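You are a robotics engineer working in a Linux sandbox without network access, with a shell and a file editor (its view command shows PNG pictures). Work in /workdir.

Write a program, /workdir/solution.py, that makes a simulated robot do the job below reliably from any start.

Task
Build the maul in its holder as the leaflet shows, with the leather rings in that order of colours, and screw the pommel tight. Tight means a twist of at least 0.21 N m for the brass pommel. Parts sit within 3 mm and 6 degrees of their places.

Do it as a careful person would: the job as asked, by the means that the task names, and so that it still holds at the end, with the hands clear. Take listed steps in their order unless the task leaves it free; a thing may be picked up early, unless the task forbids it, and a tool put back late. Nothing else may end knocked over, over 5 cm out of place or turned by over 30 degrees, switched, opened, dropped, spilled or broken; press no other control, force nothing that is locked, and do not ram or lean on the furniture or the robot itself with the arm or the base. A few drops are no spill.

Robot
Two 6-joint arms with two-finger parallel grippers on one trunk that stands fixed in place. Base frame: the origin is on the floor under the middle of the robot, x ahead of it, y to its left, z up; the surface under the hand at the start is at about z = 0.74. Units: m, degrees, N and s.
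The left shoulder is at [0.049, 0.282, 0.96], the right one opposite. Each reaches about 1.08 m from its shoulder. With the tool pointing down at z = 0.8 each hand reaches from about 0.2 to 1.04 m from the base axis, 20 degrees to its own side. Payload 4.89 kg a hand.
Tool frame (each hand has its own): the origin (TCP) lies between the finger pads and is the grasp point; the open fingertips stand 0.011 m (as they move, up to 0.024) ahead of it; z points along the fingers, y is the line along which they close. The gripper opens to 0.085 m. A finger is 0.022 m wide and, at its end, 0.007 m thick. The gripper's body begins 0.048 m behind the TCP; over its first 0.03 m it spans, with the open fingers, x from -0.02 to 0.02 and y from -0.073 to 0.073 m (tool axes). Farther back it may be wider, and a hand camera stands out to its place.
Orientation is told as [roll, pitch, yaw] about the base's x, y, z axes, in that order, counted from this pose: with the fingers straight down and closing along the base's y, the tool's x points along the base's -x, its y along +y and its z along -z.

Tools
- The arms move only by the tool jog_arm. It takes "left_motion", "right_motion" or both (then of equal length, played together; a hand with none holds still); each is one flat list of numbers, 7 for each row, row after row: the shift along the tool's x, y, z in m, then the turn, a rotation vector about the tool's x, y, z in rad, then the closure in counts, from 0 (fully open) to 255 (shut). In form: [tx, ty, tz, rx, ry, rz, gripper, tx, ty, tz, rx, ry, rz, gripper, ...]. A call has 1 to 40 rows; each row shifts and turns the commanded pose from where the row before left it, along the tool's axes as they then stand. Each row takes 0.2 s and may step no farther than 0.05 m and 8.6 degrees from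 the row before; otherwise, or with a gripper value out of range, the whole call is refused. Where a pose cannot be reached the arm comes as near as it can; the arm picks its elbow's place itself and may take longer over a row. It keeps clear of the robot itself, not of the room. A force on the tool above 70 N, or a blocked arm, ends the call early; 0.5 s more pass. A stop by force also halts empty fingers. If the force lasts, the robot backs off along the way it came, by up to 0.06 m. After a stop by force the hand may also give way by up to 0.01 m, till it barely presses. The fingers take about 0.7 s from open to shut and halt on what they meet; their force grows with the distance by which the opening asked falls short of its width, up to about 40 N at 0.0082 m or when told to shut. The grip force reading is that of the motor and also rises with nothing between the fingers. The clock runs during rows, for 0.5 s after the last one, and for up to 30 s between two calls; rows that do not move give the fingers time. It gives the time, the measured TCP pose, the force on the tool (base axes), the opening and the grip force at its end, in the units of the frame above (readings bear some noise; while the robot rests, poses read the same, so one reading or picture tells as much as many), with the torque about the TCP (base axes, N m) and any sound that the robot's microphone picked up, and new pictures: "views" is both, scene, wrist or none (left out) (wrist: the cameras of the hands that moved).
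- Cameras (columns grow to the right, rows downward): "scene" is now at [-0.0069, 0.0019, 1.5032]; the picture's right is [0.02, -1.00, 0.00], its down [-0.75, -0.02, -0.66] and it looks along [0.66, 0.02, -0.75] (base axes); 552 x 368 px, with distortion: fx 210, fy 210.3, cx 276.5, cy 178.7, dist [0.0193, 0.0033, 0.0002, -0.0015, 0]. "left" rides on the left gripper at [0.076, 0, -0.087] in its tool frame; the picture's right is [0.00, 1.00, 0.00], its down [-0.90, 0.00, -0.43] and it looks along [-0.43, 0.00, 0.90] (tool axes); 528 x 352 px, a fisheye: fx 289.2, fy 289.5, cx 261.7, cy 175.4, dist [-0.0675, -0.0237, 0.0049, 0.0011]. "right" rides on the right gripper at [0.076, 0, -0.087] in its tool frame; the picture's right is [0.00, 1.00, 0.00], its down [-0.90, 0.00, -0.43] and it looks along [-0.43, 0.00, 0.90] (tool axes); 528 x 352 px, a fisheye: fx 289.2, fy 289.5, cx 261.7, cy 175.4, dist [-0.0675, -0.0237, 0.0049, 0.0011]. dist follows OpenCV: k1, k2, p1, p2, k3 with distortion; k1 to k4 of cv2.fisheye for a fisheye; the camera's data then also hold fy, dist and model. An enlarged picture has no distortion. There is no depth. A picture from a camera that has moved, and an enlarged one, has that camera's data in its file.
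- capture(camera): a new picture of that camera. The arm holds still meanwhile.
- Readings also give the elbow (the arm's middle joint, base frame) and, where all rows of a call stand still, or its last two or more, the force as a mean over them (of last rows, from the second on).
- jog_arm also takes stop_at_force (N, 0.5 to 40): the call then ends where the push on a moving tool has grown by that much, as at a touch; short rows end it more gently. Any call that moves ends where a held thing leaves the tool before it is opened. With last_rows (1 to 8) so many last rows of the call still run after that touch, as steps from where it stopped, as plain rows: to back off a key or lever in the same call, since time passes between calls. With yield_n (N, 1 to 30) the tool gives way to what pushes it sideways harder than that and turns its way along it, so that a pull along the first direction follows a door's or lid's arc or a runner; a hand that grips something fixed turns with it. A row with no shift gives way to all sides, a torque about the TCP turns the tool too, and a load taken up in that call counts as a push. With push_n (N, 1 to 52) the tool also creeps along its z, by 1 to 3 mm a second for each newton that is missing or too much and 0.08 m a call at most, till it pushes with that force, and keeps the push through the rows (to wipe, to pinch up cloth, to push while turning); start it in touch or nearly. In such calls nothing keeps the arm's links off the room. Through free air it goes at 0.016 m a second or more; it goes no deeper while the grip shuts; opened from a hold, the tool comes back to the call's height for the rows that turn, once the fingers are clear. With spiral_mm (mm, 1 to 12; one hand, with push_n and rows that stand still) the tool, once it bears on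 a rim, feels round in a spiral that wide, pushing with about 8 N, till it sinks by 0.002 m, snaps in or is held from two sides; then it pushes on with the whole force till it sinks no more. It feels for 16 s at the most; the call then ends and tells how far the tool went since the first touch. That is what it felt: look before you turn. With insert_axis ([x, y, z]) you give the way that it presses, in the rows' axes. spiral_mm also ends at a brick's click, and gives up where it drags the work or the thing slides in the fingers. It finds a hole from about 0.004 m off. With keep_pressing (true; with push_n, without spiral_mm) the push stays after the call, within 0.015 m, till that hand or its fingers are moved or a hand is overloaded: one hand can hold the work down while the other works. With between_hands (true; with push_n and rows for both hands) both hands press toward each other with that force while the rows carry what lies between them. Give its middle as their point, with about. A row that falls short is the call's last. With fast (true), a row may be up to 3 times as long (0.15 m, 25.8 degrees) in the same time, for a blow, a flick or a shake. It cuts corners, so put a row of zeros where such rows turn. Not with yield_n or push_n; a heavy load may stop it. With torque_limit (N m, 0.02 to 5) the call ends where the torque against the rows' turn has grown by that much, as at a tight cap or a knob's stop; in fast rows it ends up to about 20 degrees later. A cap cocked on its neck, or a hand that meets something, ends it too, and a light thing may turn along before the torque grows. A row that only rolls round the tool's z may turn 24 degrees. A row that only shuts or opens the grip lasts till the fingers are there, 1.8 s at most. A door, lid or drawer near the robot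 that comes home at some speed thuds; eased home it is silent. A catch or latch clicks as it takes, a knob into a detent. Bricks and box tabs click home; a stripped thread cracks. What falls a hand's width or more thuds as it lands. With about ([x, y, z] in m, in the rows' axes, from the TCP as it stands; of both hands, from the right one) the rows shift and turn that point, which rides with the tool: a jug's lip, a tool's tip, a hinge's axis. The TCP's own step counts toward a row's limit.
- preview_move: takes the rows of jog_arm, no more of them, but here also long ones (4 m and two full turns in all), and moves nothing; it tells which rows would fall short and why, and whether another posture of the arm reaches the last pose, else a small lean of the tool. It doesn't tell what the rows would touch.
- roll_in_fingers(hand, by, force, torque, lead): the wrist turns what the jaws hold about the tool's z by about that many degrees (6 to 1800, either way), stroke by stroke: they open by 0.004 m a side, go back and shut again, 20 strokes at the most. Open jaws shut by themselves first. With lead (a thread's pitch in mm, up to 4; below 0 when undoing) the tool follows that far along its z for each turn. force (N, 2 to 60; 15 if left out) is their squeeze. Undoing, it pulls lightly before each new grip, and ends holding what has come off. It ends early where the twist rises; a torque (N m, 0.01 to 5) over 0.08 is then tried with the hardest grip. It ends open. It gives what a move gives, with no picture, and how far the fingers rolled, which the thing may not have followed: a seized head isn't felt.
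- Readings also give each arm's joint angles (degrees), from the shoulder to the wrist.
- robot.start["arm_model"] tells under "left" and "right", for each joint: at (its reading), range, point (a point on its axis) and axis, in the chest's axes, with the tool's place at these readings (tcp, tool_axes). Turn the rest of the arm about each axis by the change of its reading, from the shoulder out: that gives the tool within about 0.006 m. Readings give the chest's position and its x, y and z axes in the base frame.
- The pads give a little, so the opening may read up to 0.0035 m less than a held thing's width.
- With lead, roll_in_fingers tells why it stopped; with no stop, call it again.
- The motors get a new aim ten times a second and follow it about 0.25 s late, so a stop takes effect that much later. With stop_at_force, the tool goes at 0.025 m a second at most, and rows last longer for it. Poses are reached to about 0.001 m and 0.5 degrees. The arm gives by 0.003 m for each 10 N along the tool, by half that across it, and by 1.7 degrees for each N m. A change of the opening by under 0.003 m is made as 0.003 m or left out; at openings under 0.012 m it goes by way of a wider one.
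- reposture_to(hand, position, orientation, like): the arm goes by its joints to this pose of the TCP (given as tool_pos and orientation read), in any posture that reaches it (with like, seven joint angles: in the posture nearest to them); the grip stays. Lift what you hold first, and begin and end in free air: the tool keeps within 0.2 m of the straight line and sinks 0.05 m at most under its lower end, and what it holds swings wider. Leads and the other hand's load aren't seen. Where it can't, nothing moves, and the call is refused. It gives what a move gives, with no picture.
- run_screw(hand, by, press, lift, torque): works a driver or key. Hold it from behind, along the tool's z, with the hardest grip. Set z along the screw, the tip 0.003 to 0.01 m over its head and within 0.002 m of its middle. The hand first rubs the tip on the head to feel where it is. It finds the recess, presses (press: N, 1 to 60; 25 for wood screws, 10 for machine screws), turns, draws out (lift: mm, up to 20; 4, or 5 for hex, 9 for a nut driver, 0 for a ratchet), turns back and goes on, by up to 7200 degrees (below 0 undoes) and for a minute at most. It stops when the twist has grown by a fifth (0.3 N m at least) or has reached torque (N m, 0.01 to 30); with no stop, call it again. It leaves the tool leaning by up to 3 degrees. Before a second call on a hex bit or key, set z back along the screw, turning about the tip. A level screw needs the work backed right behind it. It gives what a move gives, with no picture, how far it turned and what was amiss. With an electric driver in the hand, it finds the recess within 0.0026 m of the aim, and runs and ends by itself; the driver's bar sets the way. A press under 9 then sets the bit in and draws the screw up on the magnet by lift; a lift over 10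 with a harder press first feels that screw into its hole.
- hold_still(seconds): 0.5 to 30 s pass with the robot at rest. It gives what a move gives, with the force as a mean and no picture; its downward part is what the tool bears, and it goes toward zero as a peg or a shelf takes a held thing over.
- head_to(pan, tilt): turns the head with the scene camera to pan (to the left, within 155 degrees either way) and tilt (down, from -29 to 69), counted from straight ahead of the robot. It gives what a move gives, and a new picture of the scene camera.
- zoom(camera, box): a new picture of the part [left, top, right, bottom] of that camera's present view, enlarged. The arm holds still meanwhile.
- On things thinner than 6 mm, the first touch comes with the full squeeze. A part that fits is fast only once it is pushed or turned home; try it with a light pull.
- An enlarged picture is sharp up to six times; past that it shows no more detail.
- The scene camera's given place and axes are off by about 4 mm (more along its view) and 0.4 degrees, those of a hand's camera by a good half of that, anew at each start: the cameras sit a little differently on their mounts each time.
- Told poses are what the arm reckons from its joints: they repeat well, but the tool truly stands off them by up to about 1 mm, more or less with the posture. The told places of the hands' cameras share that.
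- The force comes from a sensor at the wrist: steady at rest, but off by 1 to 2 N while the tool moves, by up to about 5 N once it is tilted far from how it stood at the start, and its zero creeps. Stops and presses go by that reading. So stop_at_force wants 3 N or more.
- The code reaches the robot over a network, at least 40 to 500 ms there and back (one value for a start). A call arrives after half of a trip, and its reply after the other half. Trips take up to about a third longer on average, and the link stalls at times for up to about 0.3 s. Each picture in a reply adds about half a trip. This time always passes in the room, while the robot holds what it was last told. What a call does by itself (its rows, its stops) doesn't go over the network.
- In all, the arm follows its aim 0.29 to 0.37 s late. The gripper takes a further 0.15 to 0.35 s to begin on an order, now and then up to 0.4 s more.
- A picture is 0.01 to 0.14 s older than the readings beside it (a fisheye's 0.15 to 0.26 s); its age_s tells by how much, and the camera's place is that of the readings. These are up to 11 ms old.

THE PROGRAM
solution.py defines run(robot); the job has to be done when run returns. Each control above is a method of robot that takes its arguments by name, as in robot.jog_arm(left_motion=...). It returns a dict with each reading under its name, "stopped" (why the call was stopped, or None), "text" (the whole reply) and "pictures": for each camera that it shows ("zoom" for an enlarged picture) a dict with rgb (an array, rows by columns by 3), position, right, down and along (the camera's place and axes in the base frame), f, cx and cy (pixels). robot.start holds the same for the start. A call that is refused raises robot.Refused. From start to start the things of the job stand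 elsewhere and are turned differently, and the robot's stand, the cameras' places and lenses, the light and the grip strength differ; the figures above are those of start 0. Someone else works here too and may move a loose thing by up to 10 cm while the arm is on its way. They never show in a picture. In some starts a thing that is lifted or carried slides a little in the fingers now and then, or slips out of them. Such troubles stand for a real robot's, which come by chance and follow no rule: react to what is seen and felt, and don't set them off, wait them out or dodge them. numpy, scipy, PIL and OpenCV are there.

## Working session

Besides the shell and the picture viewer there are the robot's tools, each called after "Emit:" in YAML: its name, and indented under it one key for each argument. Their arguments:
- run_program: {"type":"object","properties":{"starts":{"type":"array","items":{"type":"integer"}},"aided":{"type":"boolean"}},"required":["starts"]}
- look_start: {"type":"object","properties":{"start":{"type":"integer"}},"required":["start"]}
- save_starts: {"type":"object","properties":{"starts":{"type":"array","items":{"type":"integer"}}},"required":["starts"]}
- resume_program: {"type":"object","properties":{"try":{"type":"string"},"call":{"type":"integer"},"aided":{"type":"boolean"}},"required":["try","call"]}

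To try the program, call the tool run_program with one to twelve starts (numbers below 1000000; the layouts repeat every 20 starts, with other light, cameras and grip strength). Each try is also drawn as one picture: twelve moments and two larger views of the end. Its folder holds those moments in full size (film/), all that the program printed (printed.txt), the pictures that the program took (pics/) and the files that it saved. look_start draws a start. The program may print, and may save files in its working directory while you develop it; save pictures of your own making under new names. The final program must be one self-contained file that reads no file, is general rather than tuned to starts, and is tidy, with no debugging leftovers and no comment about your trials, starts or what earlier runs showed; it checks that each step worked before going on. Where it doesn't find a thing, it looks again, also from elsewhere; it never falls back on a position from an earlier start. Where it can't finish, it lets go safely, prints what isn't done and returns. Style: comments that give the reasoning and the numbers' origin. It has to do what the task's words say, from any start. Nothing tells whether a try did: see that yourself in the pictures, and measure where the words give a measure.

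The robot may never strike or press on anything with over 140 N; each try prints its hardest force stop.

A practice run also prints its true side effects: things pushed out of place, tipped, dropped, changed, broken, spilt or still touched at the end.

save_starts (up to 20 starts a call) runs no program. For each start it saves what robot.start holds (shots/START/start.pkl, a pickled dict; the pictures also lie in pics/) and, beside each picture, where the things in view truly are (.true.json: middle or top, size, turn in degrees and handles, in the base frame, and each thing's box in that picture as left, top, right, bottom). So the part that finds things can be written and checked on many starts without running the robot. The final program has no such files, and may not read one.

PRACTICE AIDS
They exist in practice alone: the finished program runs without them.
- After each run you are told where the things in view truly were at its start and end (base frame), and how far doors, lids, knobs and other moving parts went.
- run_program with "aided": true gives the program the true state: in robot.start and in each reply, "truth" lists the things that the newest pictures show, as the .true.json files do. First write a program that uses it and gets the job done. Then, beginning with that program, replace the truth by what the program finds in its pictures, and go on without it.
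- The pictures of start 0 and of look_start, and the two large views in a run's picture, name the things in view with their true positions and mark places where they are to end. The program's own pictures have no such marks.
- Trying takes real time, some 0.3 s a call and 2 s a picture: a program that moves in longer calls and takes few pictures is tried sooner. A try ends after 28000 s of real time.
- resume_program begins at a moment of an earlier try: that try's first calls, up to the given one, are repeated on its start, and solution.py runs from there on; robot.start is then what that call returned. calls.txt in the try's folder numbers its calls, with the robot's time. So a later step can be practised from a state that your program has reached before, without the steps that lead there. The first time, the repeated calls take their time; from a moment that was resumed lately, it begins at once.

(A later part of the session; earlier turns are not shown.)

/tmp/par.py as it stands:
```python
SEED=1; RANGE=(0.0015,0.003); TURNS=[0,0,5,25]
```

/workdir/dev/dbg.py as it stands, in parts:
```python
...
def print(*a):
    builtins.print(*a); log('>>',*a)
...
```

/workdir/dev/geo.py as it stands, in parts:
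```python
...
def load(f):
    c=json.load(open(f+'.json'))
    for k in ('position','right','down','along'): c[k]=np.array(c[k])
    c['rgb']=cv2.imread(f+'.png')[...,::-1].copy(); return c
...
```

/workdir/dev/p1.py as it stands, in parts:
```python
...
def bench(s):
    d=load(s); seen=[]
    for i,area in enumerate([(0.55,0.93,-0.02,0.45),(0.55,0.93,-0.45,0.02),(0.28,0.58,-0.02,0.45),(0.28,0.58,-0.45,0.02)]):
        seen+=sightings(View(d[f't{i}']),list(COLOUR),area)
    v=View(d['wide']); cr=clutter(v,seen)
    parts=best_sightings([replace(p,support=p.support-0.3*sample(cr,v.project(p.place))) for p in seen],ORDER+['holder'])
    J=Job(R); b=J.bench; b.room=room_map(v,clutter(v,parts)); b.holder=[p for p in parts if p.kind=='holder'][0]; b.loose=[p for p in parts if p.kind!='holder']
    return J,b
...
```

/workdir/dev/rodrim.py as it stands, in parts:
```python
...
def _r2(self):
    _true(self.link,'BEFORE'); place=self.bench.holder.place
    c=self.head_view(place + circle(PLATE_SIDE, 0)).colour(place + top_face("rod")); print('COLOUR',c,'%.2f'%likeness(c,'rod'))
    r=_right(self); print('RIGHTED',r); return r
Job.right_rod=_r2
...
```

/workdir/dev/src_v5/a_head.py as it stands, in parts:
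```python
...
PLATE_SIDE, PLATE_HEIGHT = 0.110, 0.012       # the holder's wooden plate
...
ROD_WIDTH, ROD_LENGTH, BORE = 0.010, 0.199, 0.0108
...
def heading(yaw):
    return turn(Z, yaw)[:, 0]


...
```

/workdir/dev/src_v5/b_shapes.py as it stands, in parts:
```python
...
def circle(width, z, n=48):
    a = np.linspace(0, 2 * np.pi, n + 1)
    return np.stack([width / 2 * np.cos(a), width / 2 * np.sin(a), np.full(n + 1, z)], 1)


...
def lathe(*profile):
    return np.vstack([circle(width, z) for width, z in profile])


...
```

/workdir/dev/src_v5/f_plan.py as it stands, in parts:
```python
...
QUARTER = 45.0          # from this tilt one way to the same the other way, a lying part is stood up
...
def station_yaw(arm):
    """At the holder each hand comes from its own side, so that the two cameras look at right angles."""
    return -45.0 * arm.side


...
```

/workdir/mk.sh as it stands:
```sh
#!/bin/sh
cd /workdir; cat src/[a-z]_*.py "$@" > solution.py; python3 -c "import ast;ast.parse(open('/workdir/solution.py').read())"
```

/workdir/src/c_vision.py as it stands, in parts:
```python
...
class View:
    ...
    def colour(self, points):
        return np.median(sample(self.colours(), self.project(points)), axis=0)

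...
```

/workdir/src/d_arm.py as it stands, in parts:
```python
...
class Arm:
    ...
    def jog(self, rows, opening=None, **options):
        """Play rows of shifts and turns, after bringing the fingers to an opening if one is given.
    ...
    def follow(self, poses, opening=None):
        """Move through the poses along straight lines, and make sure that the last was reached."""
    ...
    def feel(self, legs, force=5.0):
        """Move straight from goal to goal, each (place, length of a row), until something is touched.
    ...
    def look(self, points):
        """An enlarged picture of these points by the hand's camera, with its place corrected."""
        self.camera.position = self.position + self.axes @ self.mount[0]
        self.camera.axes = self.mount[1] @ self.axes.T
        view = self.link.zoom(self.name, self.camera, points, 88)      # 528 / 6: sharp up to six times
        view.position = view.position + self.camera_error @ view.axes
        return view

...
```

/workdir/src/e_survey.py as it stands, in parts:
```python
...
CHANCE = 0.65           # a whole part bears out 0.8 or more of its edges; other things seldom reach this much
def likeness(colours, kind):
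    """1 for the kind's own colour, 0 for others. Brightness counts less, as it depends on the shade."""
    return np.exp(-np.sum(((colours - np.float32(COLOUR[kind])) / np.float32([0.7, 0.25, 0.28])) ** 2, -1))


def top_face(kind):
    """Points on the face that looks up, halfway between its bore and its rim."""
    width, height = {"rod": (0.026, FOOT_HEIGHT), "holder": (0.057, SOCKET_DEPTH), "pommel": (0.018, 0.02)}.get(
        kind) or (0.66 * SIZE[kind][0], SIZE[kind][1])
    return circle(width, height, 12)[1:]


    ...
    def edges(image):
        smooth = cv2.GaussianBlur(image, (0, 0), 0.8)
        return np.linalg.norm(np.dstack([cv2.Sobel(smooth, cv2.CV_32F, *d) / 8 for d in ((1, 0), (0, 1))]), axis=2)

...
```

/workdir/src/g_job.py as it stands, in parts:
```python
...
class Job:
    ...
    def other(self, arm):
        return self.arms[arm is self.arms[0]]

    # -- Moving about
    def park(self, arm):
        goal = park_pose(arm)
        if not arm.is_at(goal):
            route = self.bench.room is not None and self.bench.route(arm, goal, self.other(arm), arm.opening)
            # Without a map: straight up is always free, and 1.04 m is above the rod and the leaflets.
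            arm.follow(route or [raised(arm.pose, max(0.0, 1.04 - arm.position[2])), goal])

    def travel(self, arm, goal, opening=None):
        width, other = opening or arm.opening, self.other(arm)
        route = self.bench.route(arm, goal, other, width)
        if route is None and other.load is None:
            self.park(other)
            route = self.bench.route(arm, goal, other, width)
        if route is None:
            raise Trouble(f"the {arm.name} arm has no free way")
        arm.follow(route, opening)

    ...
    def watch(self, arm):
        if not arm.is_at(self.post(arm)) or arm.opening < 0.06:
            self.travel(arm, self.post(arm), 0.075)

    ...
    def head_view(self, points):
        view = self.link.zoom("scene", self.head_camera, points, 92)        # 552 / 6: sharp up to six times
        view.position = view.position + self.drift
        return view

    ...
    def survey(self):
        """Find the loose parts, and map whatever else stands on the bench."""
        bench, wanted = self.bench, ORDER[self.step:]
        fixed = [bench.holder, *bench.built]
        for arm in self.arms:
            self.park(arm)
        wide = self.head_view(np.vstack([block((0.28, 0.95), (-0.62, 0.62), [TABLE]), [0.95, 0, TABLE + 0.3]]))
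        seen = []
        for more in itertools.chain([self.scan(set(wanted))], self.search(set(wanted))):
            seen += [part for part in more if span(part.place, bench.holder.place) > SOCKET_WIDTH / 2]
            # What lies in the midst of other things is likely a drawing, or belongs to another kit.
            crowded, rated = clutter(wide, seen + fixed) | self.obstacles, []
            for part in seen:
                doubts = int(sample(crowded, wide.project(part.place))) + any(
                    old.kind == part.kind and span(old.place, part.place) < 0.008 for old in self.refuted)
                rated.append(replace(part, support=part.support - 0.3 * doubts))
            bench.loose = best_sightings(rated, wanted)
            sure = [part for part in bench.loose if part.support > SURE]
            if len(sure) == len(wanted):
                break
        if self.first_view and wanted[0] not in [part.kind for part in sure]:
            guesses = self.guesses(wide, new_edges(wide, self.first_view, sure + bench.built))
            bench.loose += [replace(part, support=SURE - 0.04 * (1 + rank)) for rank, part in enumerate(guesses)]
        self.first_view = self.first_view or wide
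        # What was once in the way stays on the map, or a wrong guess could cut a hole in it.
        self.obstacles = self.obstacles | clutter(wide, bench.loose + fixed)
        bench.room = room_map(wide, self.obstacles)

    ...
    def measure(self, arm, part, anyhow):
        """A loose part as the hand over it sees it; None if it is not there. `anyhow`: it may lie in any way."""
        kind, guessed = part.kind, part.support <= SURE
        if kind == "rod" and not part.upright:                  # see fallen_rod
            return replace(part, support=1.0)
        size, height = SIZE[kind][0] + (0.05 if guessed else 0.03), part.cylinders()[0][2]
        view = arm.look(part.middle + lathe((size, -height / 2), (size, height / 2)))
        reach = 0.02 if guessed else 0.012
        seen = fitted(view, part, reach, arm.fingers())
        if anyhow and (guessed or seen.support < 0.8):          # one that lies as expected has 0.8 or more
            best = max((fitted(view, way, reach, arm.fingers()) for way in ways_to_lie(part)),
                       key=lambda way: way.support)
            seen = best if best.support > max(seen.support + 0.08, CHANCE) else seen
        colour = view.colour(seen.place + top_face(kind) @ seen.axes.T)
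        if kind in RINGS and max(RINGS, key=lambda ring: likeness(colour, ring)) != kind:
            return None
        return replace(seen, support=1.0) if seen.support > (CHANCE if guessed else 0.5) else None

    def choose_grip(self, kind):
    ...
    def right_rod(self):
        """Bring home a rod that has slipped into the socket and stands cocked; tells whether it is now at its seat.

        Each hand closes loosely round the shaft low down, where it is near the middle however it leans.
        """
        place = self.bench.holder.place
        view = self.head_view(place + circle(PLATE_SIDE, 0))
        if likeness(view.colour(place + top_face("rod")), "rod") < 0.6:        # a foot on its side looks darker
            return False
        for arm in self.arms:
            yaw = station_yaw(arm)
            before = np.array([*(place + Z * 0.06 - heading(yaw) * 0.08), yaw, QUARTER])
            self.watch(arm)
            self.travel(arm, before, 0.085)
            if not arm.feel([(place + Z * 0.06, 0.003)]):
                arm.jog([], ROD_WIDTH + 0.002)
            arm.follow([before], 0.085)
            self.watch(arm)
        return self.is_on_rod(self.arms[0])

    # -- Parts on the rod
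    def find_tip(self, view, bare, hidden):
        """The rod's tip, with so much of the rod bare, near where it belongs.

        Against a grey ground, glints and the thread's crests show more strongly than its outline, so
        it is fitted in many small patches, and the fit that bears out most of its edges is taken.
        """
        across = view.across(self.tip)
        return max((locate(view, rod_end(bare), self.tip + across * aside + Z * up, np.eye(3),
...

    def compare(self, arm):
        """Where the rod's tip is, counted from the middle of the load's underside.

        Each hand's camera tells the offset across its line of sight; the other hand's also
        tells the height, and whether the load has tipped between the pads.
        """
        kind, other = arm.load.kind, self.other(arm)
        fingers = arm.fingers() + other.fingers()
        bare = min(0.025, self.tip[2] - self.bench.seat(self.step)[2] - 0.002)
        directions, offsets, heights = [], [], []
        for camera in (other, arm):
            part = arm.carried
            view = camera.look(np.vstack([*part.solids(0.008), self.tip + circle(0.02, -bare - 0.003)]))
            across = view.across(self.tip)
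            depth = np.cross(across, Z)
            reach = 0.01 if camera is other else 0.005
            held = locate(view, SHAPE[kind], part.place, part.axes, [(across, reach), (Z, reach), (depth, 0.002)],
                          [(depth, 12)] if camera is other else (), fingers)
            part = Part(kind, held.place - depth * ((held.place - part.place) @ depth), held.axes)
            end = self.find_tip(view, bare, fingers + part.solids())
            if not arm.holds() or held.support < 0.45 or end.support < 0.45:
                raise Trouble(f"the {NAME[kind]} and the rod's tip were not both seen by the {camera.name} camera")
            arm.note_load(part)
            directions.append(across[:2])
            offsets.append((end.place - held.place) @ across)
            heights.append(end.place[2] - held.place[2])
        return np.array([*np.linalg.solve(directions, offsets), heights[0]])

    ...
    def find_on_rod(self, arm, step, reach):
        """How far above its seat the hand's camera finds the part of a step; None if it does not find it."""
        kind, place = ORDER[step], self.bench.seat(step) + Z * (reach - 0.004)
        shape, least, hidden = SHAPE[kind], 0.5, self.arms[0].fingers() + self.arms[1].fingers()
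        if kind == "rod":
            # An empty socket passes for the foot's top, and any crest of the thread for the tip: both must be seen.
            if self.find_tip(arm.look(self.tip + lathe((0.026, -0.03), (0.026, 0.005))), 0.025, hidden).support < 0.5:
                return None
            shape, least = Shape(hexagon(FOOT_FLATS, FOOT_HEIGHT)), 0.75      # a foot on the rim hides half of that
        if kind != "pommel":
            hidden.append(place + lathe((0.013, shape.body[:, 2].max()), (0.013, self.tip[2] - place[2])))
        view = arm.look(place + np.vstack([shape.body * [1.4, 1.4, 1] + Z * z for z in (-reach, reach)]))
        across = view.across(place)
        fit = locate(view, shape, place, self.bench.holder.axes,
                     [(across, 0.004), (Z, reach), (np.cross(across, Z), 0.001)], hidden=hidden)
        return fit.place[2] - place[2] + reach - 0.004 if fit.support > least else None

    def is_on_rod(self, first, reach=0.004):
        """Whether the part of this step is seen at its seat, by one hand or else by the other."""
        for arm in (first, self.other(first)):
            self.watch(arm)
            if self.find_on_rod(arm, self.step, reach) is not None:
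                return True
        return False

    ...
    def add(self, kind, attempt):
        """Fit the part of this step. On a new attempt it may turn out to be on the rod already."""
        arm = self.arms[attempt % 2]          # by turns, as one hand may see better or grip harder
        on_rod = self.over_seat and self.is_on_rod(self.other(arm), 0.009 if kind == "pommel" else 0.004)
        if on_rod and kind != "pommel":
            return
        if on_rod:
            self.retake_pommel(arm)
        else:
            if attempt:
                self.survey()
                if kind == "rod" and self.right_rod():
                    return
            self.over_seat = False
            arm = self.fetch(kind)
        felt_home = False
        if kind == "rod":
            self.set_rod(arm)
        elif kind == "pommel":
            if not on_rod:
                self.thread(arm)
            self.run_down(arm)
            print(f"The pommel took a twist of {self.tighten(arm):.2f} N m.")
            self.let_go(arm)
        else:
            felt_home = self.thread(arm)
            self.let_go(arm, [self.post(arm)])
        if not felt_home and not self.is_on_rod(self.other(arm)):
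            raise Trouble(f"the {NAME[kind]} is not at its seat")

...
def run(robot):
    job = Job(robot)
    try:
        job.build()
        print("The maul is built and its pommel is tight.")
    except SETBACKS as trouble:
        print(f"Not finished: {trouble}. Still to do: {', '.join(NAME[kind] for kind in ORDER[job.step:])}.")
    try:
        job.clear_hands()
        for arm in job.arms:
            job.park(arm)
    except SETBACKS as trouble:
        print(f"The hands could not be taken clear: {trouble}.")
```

View /tmp/m.png

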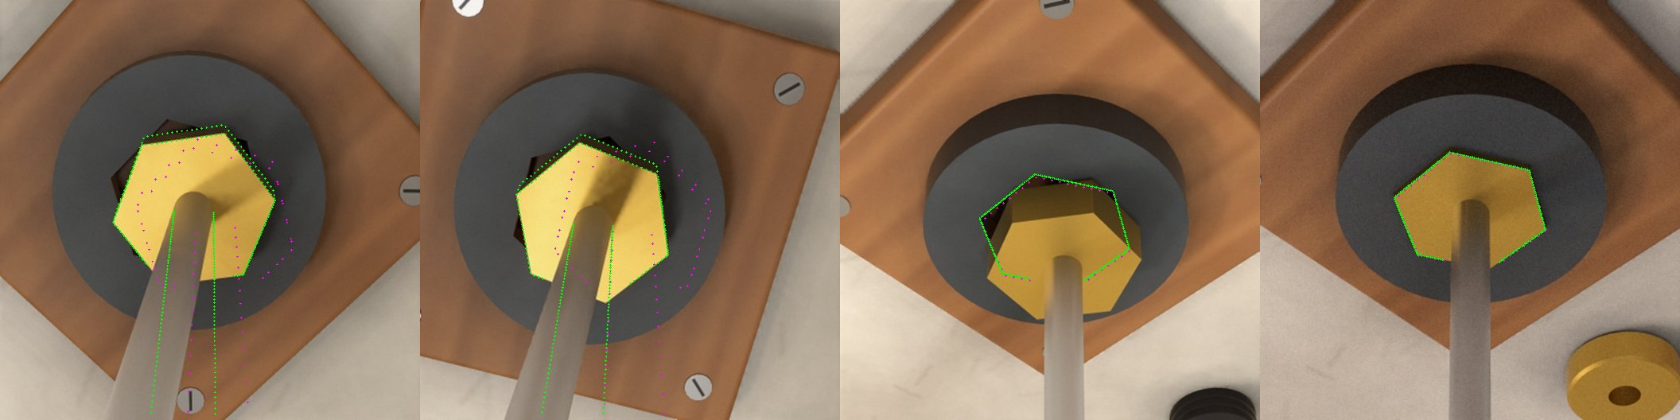

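```bash
cd /workdir && grep -v "^   seen" runs/054_start13/log.txt | sed -n '/COLOUR/,$p' | cut -c1-170 | head -48
```

```text
>> COLOUR [-0.77  0.22  0.78] 0.82
#55 107.0 jog_ l [564.  163.7 981. ] [0.2, -35.7, -44.9] F [0.5, -1.3, 1.5] T [0.25, 0.11, 0.04] w 0.0748 0.1   
#56 109.6 jog_ l [591.3 135.3 812. ] [-0.1, -44.8, -44.8] F [0.9, -1.3, 2.0] T [0.3, 0.22, 0.03] w 0.0847 0.0   
#57 116.0 jog_ l [648.7  78.7 812. ] [-0.1, -44.8, -44.8] F [0.5, -1.0, 1.2] T [0.19, 0.13, 0.0] w 0.0847 0.2 {'stop_at_force': 5.0}  
#58 118.2 jog_ l [648.7  78.7 812. ] [-0.1, -44.8, -44.8] F [0.49, -1.2, 1.17] T [0.2, 0.12, 0.02] w 0.0116 0.0   
#59 120.8 jog_ l [592.9 135.2 811.7] [0.0, -45.0, -45.3] F [1.5, -2.2, 1.1] T [0.33, 0.21, 0.02] w 0.0853 0.0   
#60 123.7 jog_ l [563.7 164.  981. ] [-0.3, -36.2, -45.0] F [1.1, -1.4, 1.0] T [0.25, 0.17, -0.03] w 0.0751 0.0   
#61 127.8 jog_ r [563.7  -6.5 982.1] [0.2, -36.0, 45.2] F [-1.1, -1.1, -0.3] T [0.18, -0.19, 0.06] w 0.0751 0.1   
#62 131.2 jog_ r [592.6  22.3 811.9] [-0.3, -45.1, 45.2] F [-1.1, -1.5, -0.5] T [0.22, -0.2, 0.13] w 0.0853 0.1   
#63 137.6 jog_ r [649.9  79.1 811.8] [-0.3, -45.1, 45.2] F [-1.3, -1.0, -0.5] T [0.16, -0.22, 0.05] w 0.0853 0.0 {'stop_at_force': 5.0}  
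#64 140.2 jog_ r [649.8  79.3 811.9] [-0.2, -45.1, 45.2] F [-1.45, -0.56, -0.16] T [0.16, -0.17, 0.07] w 0.0119 0.1   
#65 143.2 jog_ r [592.6  21.9 812.8] [0.1, -44.9, 44.8] F [-0.7, -0.6, -0.4] T [0.13, -0.14, 0.07] w 0.0853 0.0   
#66 147.3 jog_ r [564.6  -5.9 981.5] [0.2, -35.9, 44.8] F [-1.18, -1.41, -0.53] T [0.17, -0.12, 0.11] w 0.0751 0.1   
-- is_on_rod left
>> TIP 0.02 [-5.28 -5.27 -1.  ]
>> TIP 0.25 [-1.28  1.24  0.55]
>> RIGHTED False
-- take rod
#69 152.2 jog_ l [ 656.9   81.3 1011.4] [-0.3, 0.0, -45.1] F [-0.2, 0.0, -0.3] T [-0.03, -0.05, 0.0] w 0.0405 0.0   
   fit018 rod sup 0.19 at [661.94  93.98 752.55] d [  4.94  12.98 -10.45] rot [ 0.    0.   18.25]
   fit019 rod sup 0.17 at [663.18  95.03 733.83] d [ 6.18 14.03 -6.17] rot [ 0.    0.   26.77]
   fit020 rod sup 0.17 at [662.29  93.71 750.75] d [ 5.29 12.71 -1.25] rot [ 0.    0.   18.34]
   fit021 rod sup 0.19 at [661.94  93.98 752.55] d [  4.94  12.98 -10.45] rot [ 0.    0.   18.25]
#71 164.2 jog_ l [787.9 102.2 843.9] [0.0, 45.3, -170.9] F [0.67, -0.65, 0.67] T [0.04, 0.02, 0.02] w 0.0405 0.1   
#72 169.4 jog_ l [787.6 102.1 763. ] [0.0, 45.5, -170.9] F [0.0, -0.4, 1.8] T [0.12, 0.03, 0.1] w 0.0405 0.2 {'stop_at_force': 6.0} stopped in row 7 (left hand): FORCE 
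#73 171.0 jog_ l [787.3 102.2 844.6] [0.1, 45.6, -170.9] F [-0.3, -0.8, 0.2] T [0.14, -0.04, 0.1] w 0.0405 0.1   
#74 175.6 jog_ r [ 520.8 -440.1 1120.4] [0.3, 0.1, 0.2] F [-0.2, 0.0, -0.6] T [0.02, 0.0, 0.03] w 0.0751 0.2   
#75 183.9 jog_ l [739.   94.4 853.3] [0.1, -0.3, 9.0] F [-0.21, 0.02, -0.09] T [0.08, -0.09, 0.0] w 0.0405 0.0   
#76 188.7 jog_ l [740.   94.4 768.7] [0.1, -0.3, 9.0] F [-0.1, -0.1, 0.4] T [0.02, -0.04, 0.01] w 0.0405 0.0 {'stop_at_force': 6.0}  
#77 190.8 jog_ l [740.   94.4 768.9] [0.1, -0.3, 9.1] F [0.09, -0.3, 0.6] T [-0.04, 0.04, 0.01] w 0.0095 44.6   
#78 192.2 jog_ l [740.   94.6 808.8] [0.1, -0.4, 9.0] F [0.0, -0.3, -2.9] T [0.06, -0.13, 0.0] w 0.0095 45.1   
-- set_down left
#79 199.4 jog_ l [552.7 281.3 811.5] [-0.1, -0.4, 30.1] F [-0.31, 0.04, -2.38] T [0.13, -0.16, 0.01] w 0.0095 44.8   
#80 207.0 jog_ l [553.  281.8 764.1] [-0.1, -0.9, 30.1] F [-0.1, -0.2, -2.3] T [0.08, -0.14, 0.04] w 0.0095 44.5 {'stop_at_force': 4.0} stopped in row 35 (left hand): FOR
#81 209.2 jog_ l [552.4 281.7 818.4] [-0.2, -0.5, 30.1] F [-0.4, -0.2, -0.4] T [0.04, -0.07, -0.02] w 0.0401 0.0   
-- take rod
#82 212.2 jog_ l [536.9 272.3 855. ] [0.0, 45.1, 30.3] F [-0.9, -0.2, -0.8] T [-0.07, -0.03, -0.05] w 0.0401 0.1   
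#83 217.1 jog_ l [537.  271.7 769.5] [0.0, 45.1, 30.3] F [-1.1, -0.3, -0.5] T [-0.05, -0.06, -0.03] w 0.0394 0.0 {'stop_at_force': 6.0}  
#84 219.0 jog_ l [537.  271.6 769.5] [0.1, 45.1, 30.5] F [-0.87, -0.42, -0.39] T [-0.04, -0.11, 0.06] w 0.0099 44.4   
#85 220.4 jog_ l [536.9 271.7 809.4] [0.0, 45.0, 30.3] F [-1.2, -0.1, -3.9] T [-0.08, -0.05, -0.03] w 0.0099 44.6   
-- set_down left
#86 227.4 jog_ l [529.9 293.1 851. ] [0.3, -48.1, 29.6] F [-0.4, -0.2, -2.0] T [0.02, 0.0, 0.02] w 0.0099 44.9   
#87 232.5 jog_ l [530.8 293.4 821.5] [0.3, -48.1, 29.6] F [-0.1, -0.2, -1.6] T [0.03, 0.02, 0.03] w 0.0099 44.7 {'stop_at_force': 4.0} stopped in row 23 (left hand): FORC
#88 235.5 jog_ l [529.4 293.3 994.8] [-0.1, -48.5, 29.9] F [-0.5, -0.2, 0.1] T [0.08, -0.09, 0.01] w 0.0401 0.0   
-- take rod
#89 239.6 jog_ l [539.9 299.8 988.9] [0.0, 0.1, -45.2] F [-0.3, -0.4, -0.4] T [0.04, -0.07, 0.01] w 0.0401 0.0   
   fit022 rod sup 0.77 at [543.65 299.94 739.62] d [ 3.09 -0.54 -0.38] rot [0.   0.   0.56]
   fit023 rod sup 0.78 at [543.65 299.94 739.6 ] d [ 3.1  -0.54 -0.4 ] rot [  0.     0.   -29.88]
```

```bash
cd /workdir && python3 - <<'E'
p='src/g_job.py'; s=open(p).read()
old=s[s.index('        place = self.bench.holder.place\n        view = self.head_view(place + circle(PLATE_SIDE'):s.index('    # -- Parts on the rod')]
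new='''        place = self.bench.holder.place
        self.park_both()
        view = self.head_view(place + circle(PLATE_SIDE, 0))
        if likeness(view.colour(place + top_face("rod")), "rod") < 0.6:        # a foot on its side looks darker
            return False
        for arm in self.arms:
            self.watch(arm)
            if self.sees_tip(arm):        # no lean that this hand could right; it would only topple a rod on the rim
                continue
            yaw = station_yaw(arm)
            before = np.array([*(place + Z * 0.06 - heading(yaw) * 0.08), yaw, QUARTER])
            self.travel(arm, before, 0.085)
            if not arm.feel([(place + Z * 0.06, 0.003)]):
                arm.jog([], ROD_WIDTH + 0.002)
            arm.follow([before], 0.085)
            self.watch(arm)
        return self.is_on_rod(self.arms[0])

'''
s=s.replace(old,new)
s=s.replace('''    def compare(self, arm):''','''    def sees_tip(self, arm):
        view = arm.look(self.tip + lathe((0.026, -0.03), (0.026, 0.005)))
        return self.find_tip(view, 0.025, self.fingers()).support > 0.5

    def compare(self, arm):''')
s=s.replace('''            if self.find_tip(arm.look(self.tip + lathe((0.026, -0.03), (0.026, 0.005))), 0.025, hidden).support < 0.5:
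''','''            if not self.sees_tip(arm):
''')
s=s.replace("SHAPE[kind], 0.5, self.arms[0].fingers() + self.arms[1].fingers()","SHAPE[kind], 0.5, self.fingers()")
s=s.replace('''        kind, other = arm.load.kind, self.other(arm)
        fingers = arm.fingers() + other.fingers()
''','''        kind, other, fingers = arm.load.kind, self.other(arm), self.fingers()
''')
s=s.replace('''        return self.arms[arm is self.arms[0]]
''','''        return self.arms[arm is self.arms[0]]

    def fingers(self):
        return self.arms[0].fingers() + self.arms[1].fingers()
''')
s=s.replace('''    def travel(self, arm, goal''','''    def park_both(self):
        for arm in self.arms:
            self.park(arm)

    def travel(self, arm, goal''')
s=s.replace('''        fixed = [bench.holder, *bench.built]
        for arm in self.arms:
            self.park(arm)
''','''        fixed = [bench.holder, *bench.built]
        self.park_both()
''')
s=s.replace('''        for arm in job.arms:
            job.park(arm)
''','''        job.park_both()
''')
s=s.replace('''                self.survey()
                if kind == "rod" and self.right_rod():
                    return
''','''                if kind == "rod" and self.right_rod():
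                    return
                self.survey()
''')
s=s.replace('''        return replace(seen, support=1.0) if seen.support > (CHANCE if guessed else 0.5) else None
''','''        # A rod that leans a little bears out only its foot, which has half of its edges.
        least = 0.45 if kind == "rod" else CHANCE if guessed else 0.5
        return replace(seen, support=1.0) if seen.support > least else None
''')
s=s.replace("0.75      # a foot on the rim hides half of that","0.8       # a foot on the rim gives up to 0.6")
open(p,'w').write(s)
p='dev/rodrim.py'; s=open(p).read()
s=s.replace("""    c=self.head_view(place + circle(PLATE_SIDE, 0)).colour(place + top_face("rod")); print('COLOUR',c,'%.2f'%likeness(c,'rod'))\n""","")
open(p,'w').write(s)
E
echo "SEED=2; RANGE=(0.000,0.002); TURNS=[10,25]" >/tmp/par.py; ./mk.sh dev/dbg.py /tmp/par.py dev/rodrim.py; awk 'length>120' src/*.py; cat dev/rodcock.py | head -20
```

```text
# ---- drop the rod over the socket (development only)
_set=Job.set_rod; _once=[]
def _true(link,tag):
    t=link.call('capture',camera='scene').get('truth') or []
    print(tag,[(x['centre'],x['tilt'],x['foot_top_z']) for x in t if x['name']=='core rod'])
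def _s2(self,arm):
    if _once: return _set(self,arm)
    _once.append(1); rng=np.random.default_rng(SEED+int(self.link.robot.start['left_tool_pos'][1]*1e4))
    holder=self.bench.holder
    twist = yaw_of((holder.axes @ arm.carried.axes.T)[:, 0]) + arm.pose[3]
    yaw = station_yaw(arm) + (twist - station_yaw(arm) + 30) % 60 - 30
    off=heading(rng.uniform(0,360))*rng.uniform(*RANGE)
    self.travel(arm,arm.pose_for(holder.place+Z*0.034+off,yaw))
    arm.jog([],0.0135); arm.jog([],0.04); print('DROP',off*1000)
    raise Trouble('test drop')
Job.set_rod=_s2
_right=Job.right_rod
def _r2(self):
    _true(self.link,'BEFORE'); place=self.bench.holder.place
```

Emit:
run_program:
  starts: [10,13,7]
  aided: true

```text
start 10: the program ran to its end; ended at 105 s after 53 calls; force stops 0; side effects: none; picture: runs/055_start10/film.png
truly, at the start (base frame, m): core rod middle [0.697, -0.114, 0.84], turned 105.0 degrees; maul head middle [0.617, 0.295, 0.771], turned -142.0 degrees; brass ferrule middle [0.48, -0.189, 0.746], turned 80.0 degrees; leather ring middle [0.515, -0.034, 0.745], turned -43.0 degrees; leather ring middle [0.554, -0.136, 0.745], turned 65.0 degrees; leather ring middle [0.666, 0.18, 0.745], turned -125.0 degrees; leather ring middle [0.556, 0.172, 0.745], turned 8.0 degrees; leather ring middle [0.373, -0.014, 0.745], turned 65.0 degrees; leather ring middle [0.471, 0.233, 0.745], turned -3.0 degrees; leather ring middle [0.385, -0.091, 0.745], turned 170.0 degrees; leather ring middle [0.476, 0.088, 0.745], turned -151.0 degrees; leather ring middle [0.717, 0.043, 0.745], turned -138.0 degrees; brass pommel middle [0.403, -0.148, 0.752], turned 159.0 degrees; pony jaw middle [0.508, -0.339, 0.831], turned -90.0 degrees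; pony jaw middle [0.43, -0.339, 0.831], turned -90.0 degrees; jaw rack middle [0.43, -0.345, 0.752], turned -90.0 degrees
truly, at the end (base frame, m): core rod middle [0.6, 0.08, 0.852], turned 90.0 degrees; maul head middle [0.617, 0.295, 0.771], turned -142.0 degrees; brass ferrule middle [0.48, -0.189, 0.746], turned 80.0 degrees; leather ring middle [0.515, -0.034, 0.745], turned -43.0 degrees; leather ring middle [0.554, -0.136, 0.745], turned 65.0 degrees; leather ring middle [0.666, 0.18, 0.745], turned -125.0 degrees; leather ring middle [0.556, 0.172, 0.745], turned 8.0 degrees; leather ring middle [0.373, -0.014, 0.745], turned 65.0 degrees; leather ring middle [0.471, 0.233, 0.745], turned -3.0 degrees; leather ring middle [0.385, -0.091, 0.745], turned 170.0 degrees; leather ring middle [0.476, 0.088, 0.745], turned -151.0 degrees; leather ring middle [0.717, 0.043, 0.745], turned -138.0 degrees; brass pommel middle [0.403, -0.148, 0.752], turned 159.0 degrees; silver concho middle [0.655, 0.382, 0.762], turned 90.0 degrees; pony jaw middle [0.508, -0.339, 0.831], turned -90.0 degrees; pony jaw middle [0.43, -0.339, 0.831], turned -90.0 degrees
RIM [-0.22 -0.28  0.  ]
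Step 1, rod: test drop.
TIP 0.20 [ 5.62  5.95 -1.58]
TIP 0.59 [ 0.55 -0.71 -1.22]
BEFORE [([0.617, 0.098, 0.856], 15, [0.752, 0.959])]
TIP 0.21 [-0.71 -0.64 -1.09]
TIP 0.95 [1.99 0.87 0.  ]
TIP 0.89 [ 2.66 -3.   -0.48]
RIGHTED True
stopped as planned

start 13: the program ran to its end; ended at 150 s after 77 calls; force stops 0; side effects: none; picture: runs/055_start13/film.png
truly, at the start (base frame, m): core rod middle [0.454, -0.12, 0.84], turned -109.0 degrees; maul head middle [0.707, 0.236, 0.771], turned -30.0 degrees; brass ferrule middle [0.852, -0.123, 0.746], turned 79.0 degrees; leather ring middle [0.471, -0.21, 0.745], turned 156.0 degrees; leather ring middle [0.528, -0.083, 0.745], turned 60.0 degrees; leather ring middle [0.74, -0.01, 0.745], turned 46.0 degrees; leather ring middle [0.424, 0.154, 0.745], turned -87.0 degrees; leather ring middle [0.738, 0.152, 0.745], turned 17.0 degrees; leather ring middle [0.481, 0.059, 0.745], turned 160.0 degrees; leather ring middle [0.737, -0.175, 0.745], turned 130.0 degrees; leather ring middle [0.525, 0.158, 0.745], turned -125.0 degrees; leather ring middle [0.605, 0.243, 0.745], turned 68.0 degrees; brass pommel middle [0.679, -0.096, 0.752], turned -53.0 degrees; pony jaw middle [0.558, -0.339, 0.831], turned -90.0 degrees; pony jaw middle [0.48, -0.339, 0.831], turned -90.0 degrees; spacer block middle [0.402, -0.345, 0.793], turned -90.0 degrees
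truly, at the end (base frame, m): core rod middle [0.65, 0.08, 0.852], turned -90.0 degrees; maul head middle [0.707, 0.236, 0.771], turned -30.0 degrees; brass ferrule middle [0.852, -0.123, 0.746], turned 79.0 degrees; leather ring middle [0.471, -0.21, 0.745], turned 156.0 degrees; leather ring middle [0.528, -0.083, 0.745], turned 60.0 degrees; leather ring middle [0.74, -0.01, 0.745], turned 46.0 degrees; leather ring middle [0.424, 0.154, 0.745], turned -87.0 degrees; leather ring middle [0.738, 0.152, 0.745], turned 17.0 degrees; leather ring middle [0.481, 0.059, 0.745], turned 160.0 degrees; leather ring middle [0.737, -0.175, 0.745], turned 130.0 degrees; leather ring middle [0.525, 0.158, 0.745], turned -125.0 degrees; leather ring middle [0.605, 0.243, 0.745], turned 68.0 degrees; brass pommel middle [0.679, -0.096, 0.752], turned -53.0 degrees; maul leaflet middle [0.922, 0.138, 0.873], turned -90.0 degrees; pony jaw middle [0.558, -0.339, 0.831], turned -90.0 degrees; pony jaw middle [0.48, -0.339, 0.831], turned -90.0 degrees
RIM [ 0.32 -0.13  0.  ]
Step 1, rod: test drop.
TIP 0.70 [ 3.26  3.46 -0.62]
TIP 0.76 [-2.28  2.08 -1.71]
BEFORE [([0.651, 0.082, 0.863], 2, [0.762, 0.963])]
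TIP 0.69 [ 3.05  3.39 -0.71]
TIP 0.78 [-2.04  2.32 -0.29]
TIP 0.70 [2.91 3.81 1.01]
TIP 0.75 [-2.16  2.15 -0.54]
RIGHTED False
TIP 0.90 [ 2.54  3.47 -0.4 ]
stopped as planned

start 7: the program ran to its end; ended at 271 s after 103 calls; force stops 0; side effects: none; picture: runs/055_start7/film.png
truly, at the start (base frame, m): core rod middle [0.685, -0.199, 0.84], turned 62.0 degrees; maul head middle [0.678, 0.096, 0.771], turned -78.0 degrees; brass ferrule middle [0.753, -0.098, 0.746], turned 3.0 degrees; leather ring middle [0.489, -0.312, 0.745], turned 61.0 degrees; leather ring middle [0.765, 0.055, 0.745], turned 89.0 degrees; leather ring middle [0.424, -0.135, 0.745], turned -69.0 degrees; leather ring middle [0.571, 0.029, 0.745], turned 178.0 degrees; leather ring middle [0.563, -0.366, 0.745], turned -159.0 degrees; leather ring middle [0.579, -0.174, 0.745], turned -97.0 degrees; leather ring middle [0.531, -0.106, 0.745], turned 69.0 degrees; leather ring middle [0.741, -0.265, 0.745], turned 144.0 degrees; leather ring middle [0.59, 0.103, 0.745], turned -149.0 degrees; brass pommel middle [0.502, -0.181, 0.752], turned 113.0 degrees; pony jaw middle [0.558, -0.489, 0.831], turned -90.0 degrees; pony jaw middle [0.48, -0.489, 0.831], turned -90.0 degrees; silver concho middle [0.705, 0.232, 0.762], turned 90.0 degrees
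truly, at the end (base frame, m): core rod middle [0.65, -0.07, 0.852], turned 90.0 degrees; maul head middle [0.678, 0.096, 0.771], turned -78.0 degrees; brass ferrule middle [0.753, -0.098, 0.746], turned 3.0 degrees; leather ring middle [0.489, -0.312, 0.745], turned 61.0 degrees; leather ring middle [0.765, 0.055, 0.745], turned 89.0 degrees; leather ring middle [0.424, -0.135, 0.745], turned -69.0 degrees; leather ring middle [0.571, 0.029, 0.745], turned 178.0 degrees; leather ring middle [0.563, -0.366, 0.745], turned -159.0 degrees; leather ring middle [0.579, -0.174, 0.745], turned -97.0 degrees; leather ring middle [0.531, -0.106, 0.745], turned 69.0 degrees; leather ring middle [0.741, -0.265, 0.745], turned 144.0 degrees; leather ring middle [0.59, 0.103, 0.745], turned -149.0 degrees; brass pommel middle [0.502, -0.181, 0.752], turned 113.0 degrees; maul leaflet middle [0.928, -0.136, 0.873], turned -90.0 degrees; pony jaw middle [0.558, -0.489, 0.831], turned -90.0 degrees; pony jaw middle [0.48, -0.489, 0.831], turned -90.0 degrees
RIM [ 0.82 -0.25  0.  ]
Step 1, rod: test drop.
TIP 0.24 [ 3.41  3.59 -1.52]
TIP 0.06 [ 2.16 -2.04  1.77]
BEFORE [([0.634, 0.025, 0.759], 98, [0.718, 0.8])]
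RIGHTED False
TIP 0.90 [ 0.11  1.76 -0.54]
stopped as planned
```

```bash
cd /workdir && ./mk.sh && awk 'length>120' solution.py; python3 -m pyflakes solution.py 2>/dev/null; wc -l solution.py; grep -n "development\|truth\|open(" solution.py; rm -rf dev/src_v6; cp -r src dev/src_v6; cp solution.py dev/final_056.py; df -h /workdir | tail -1
```

```text
1560 solution.py
/dev/vda        252G  3.9G   78G   5% /
```

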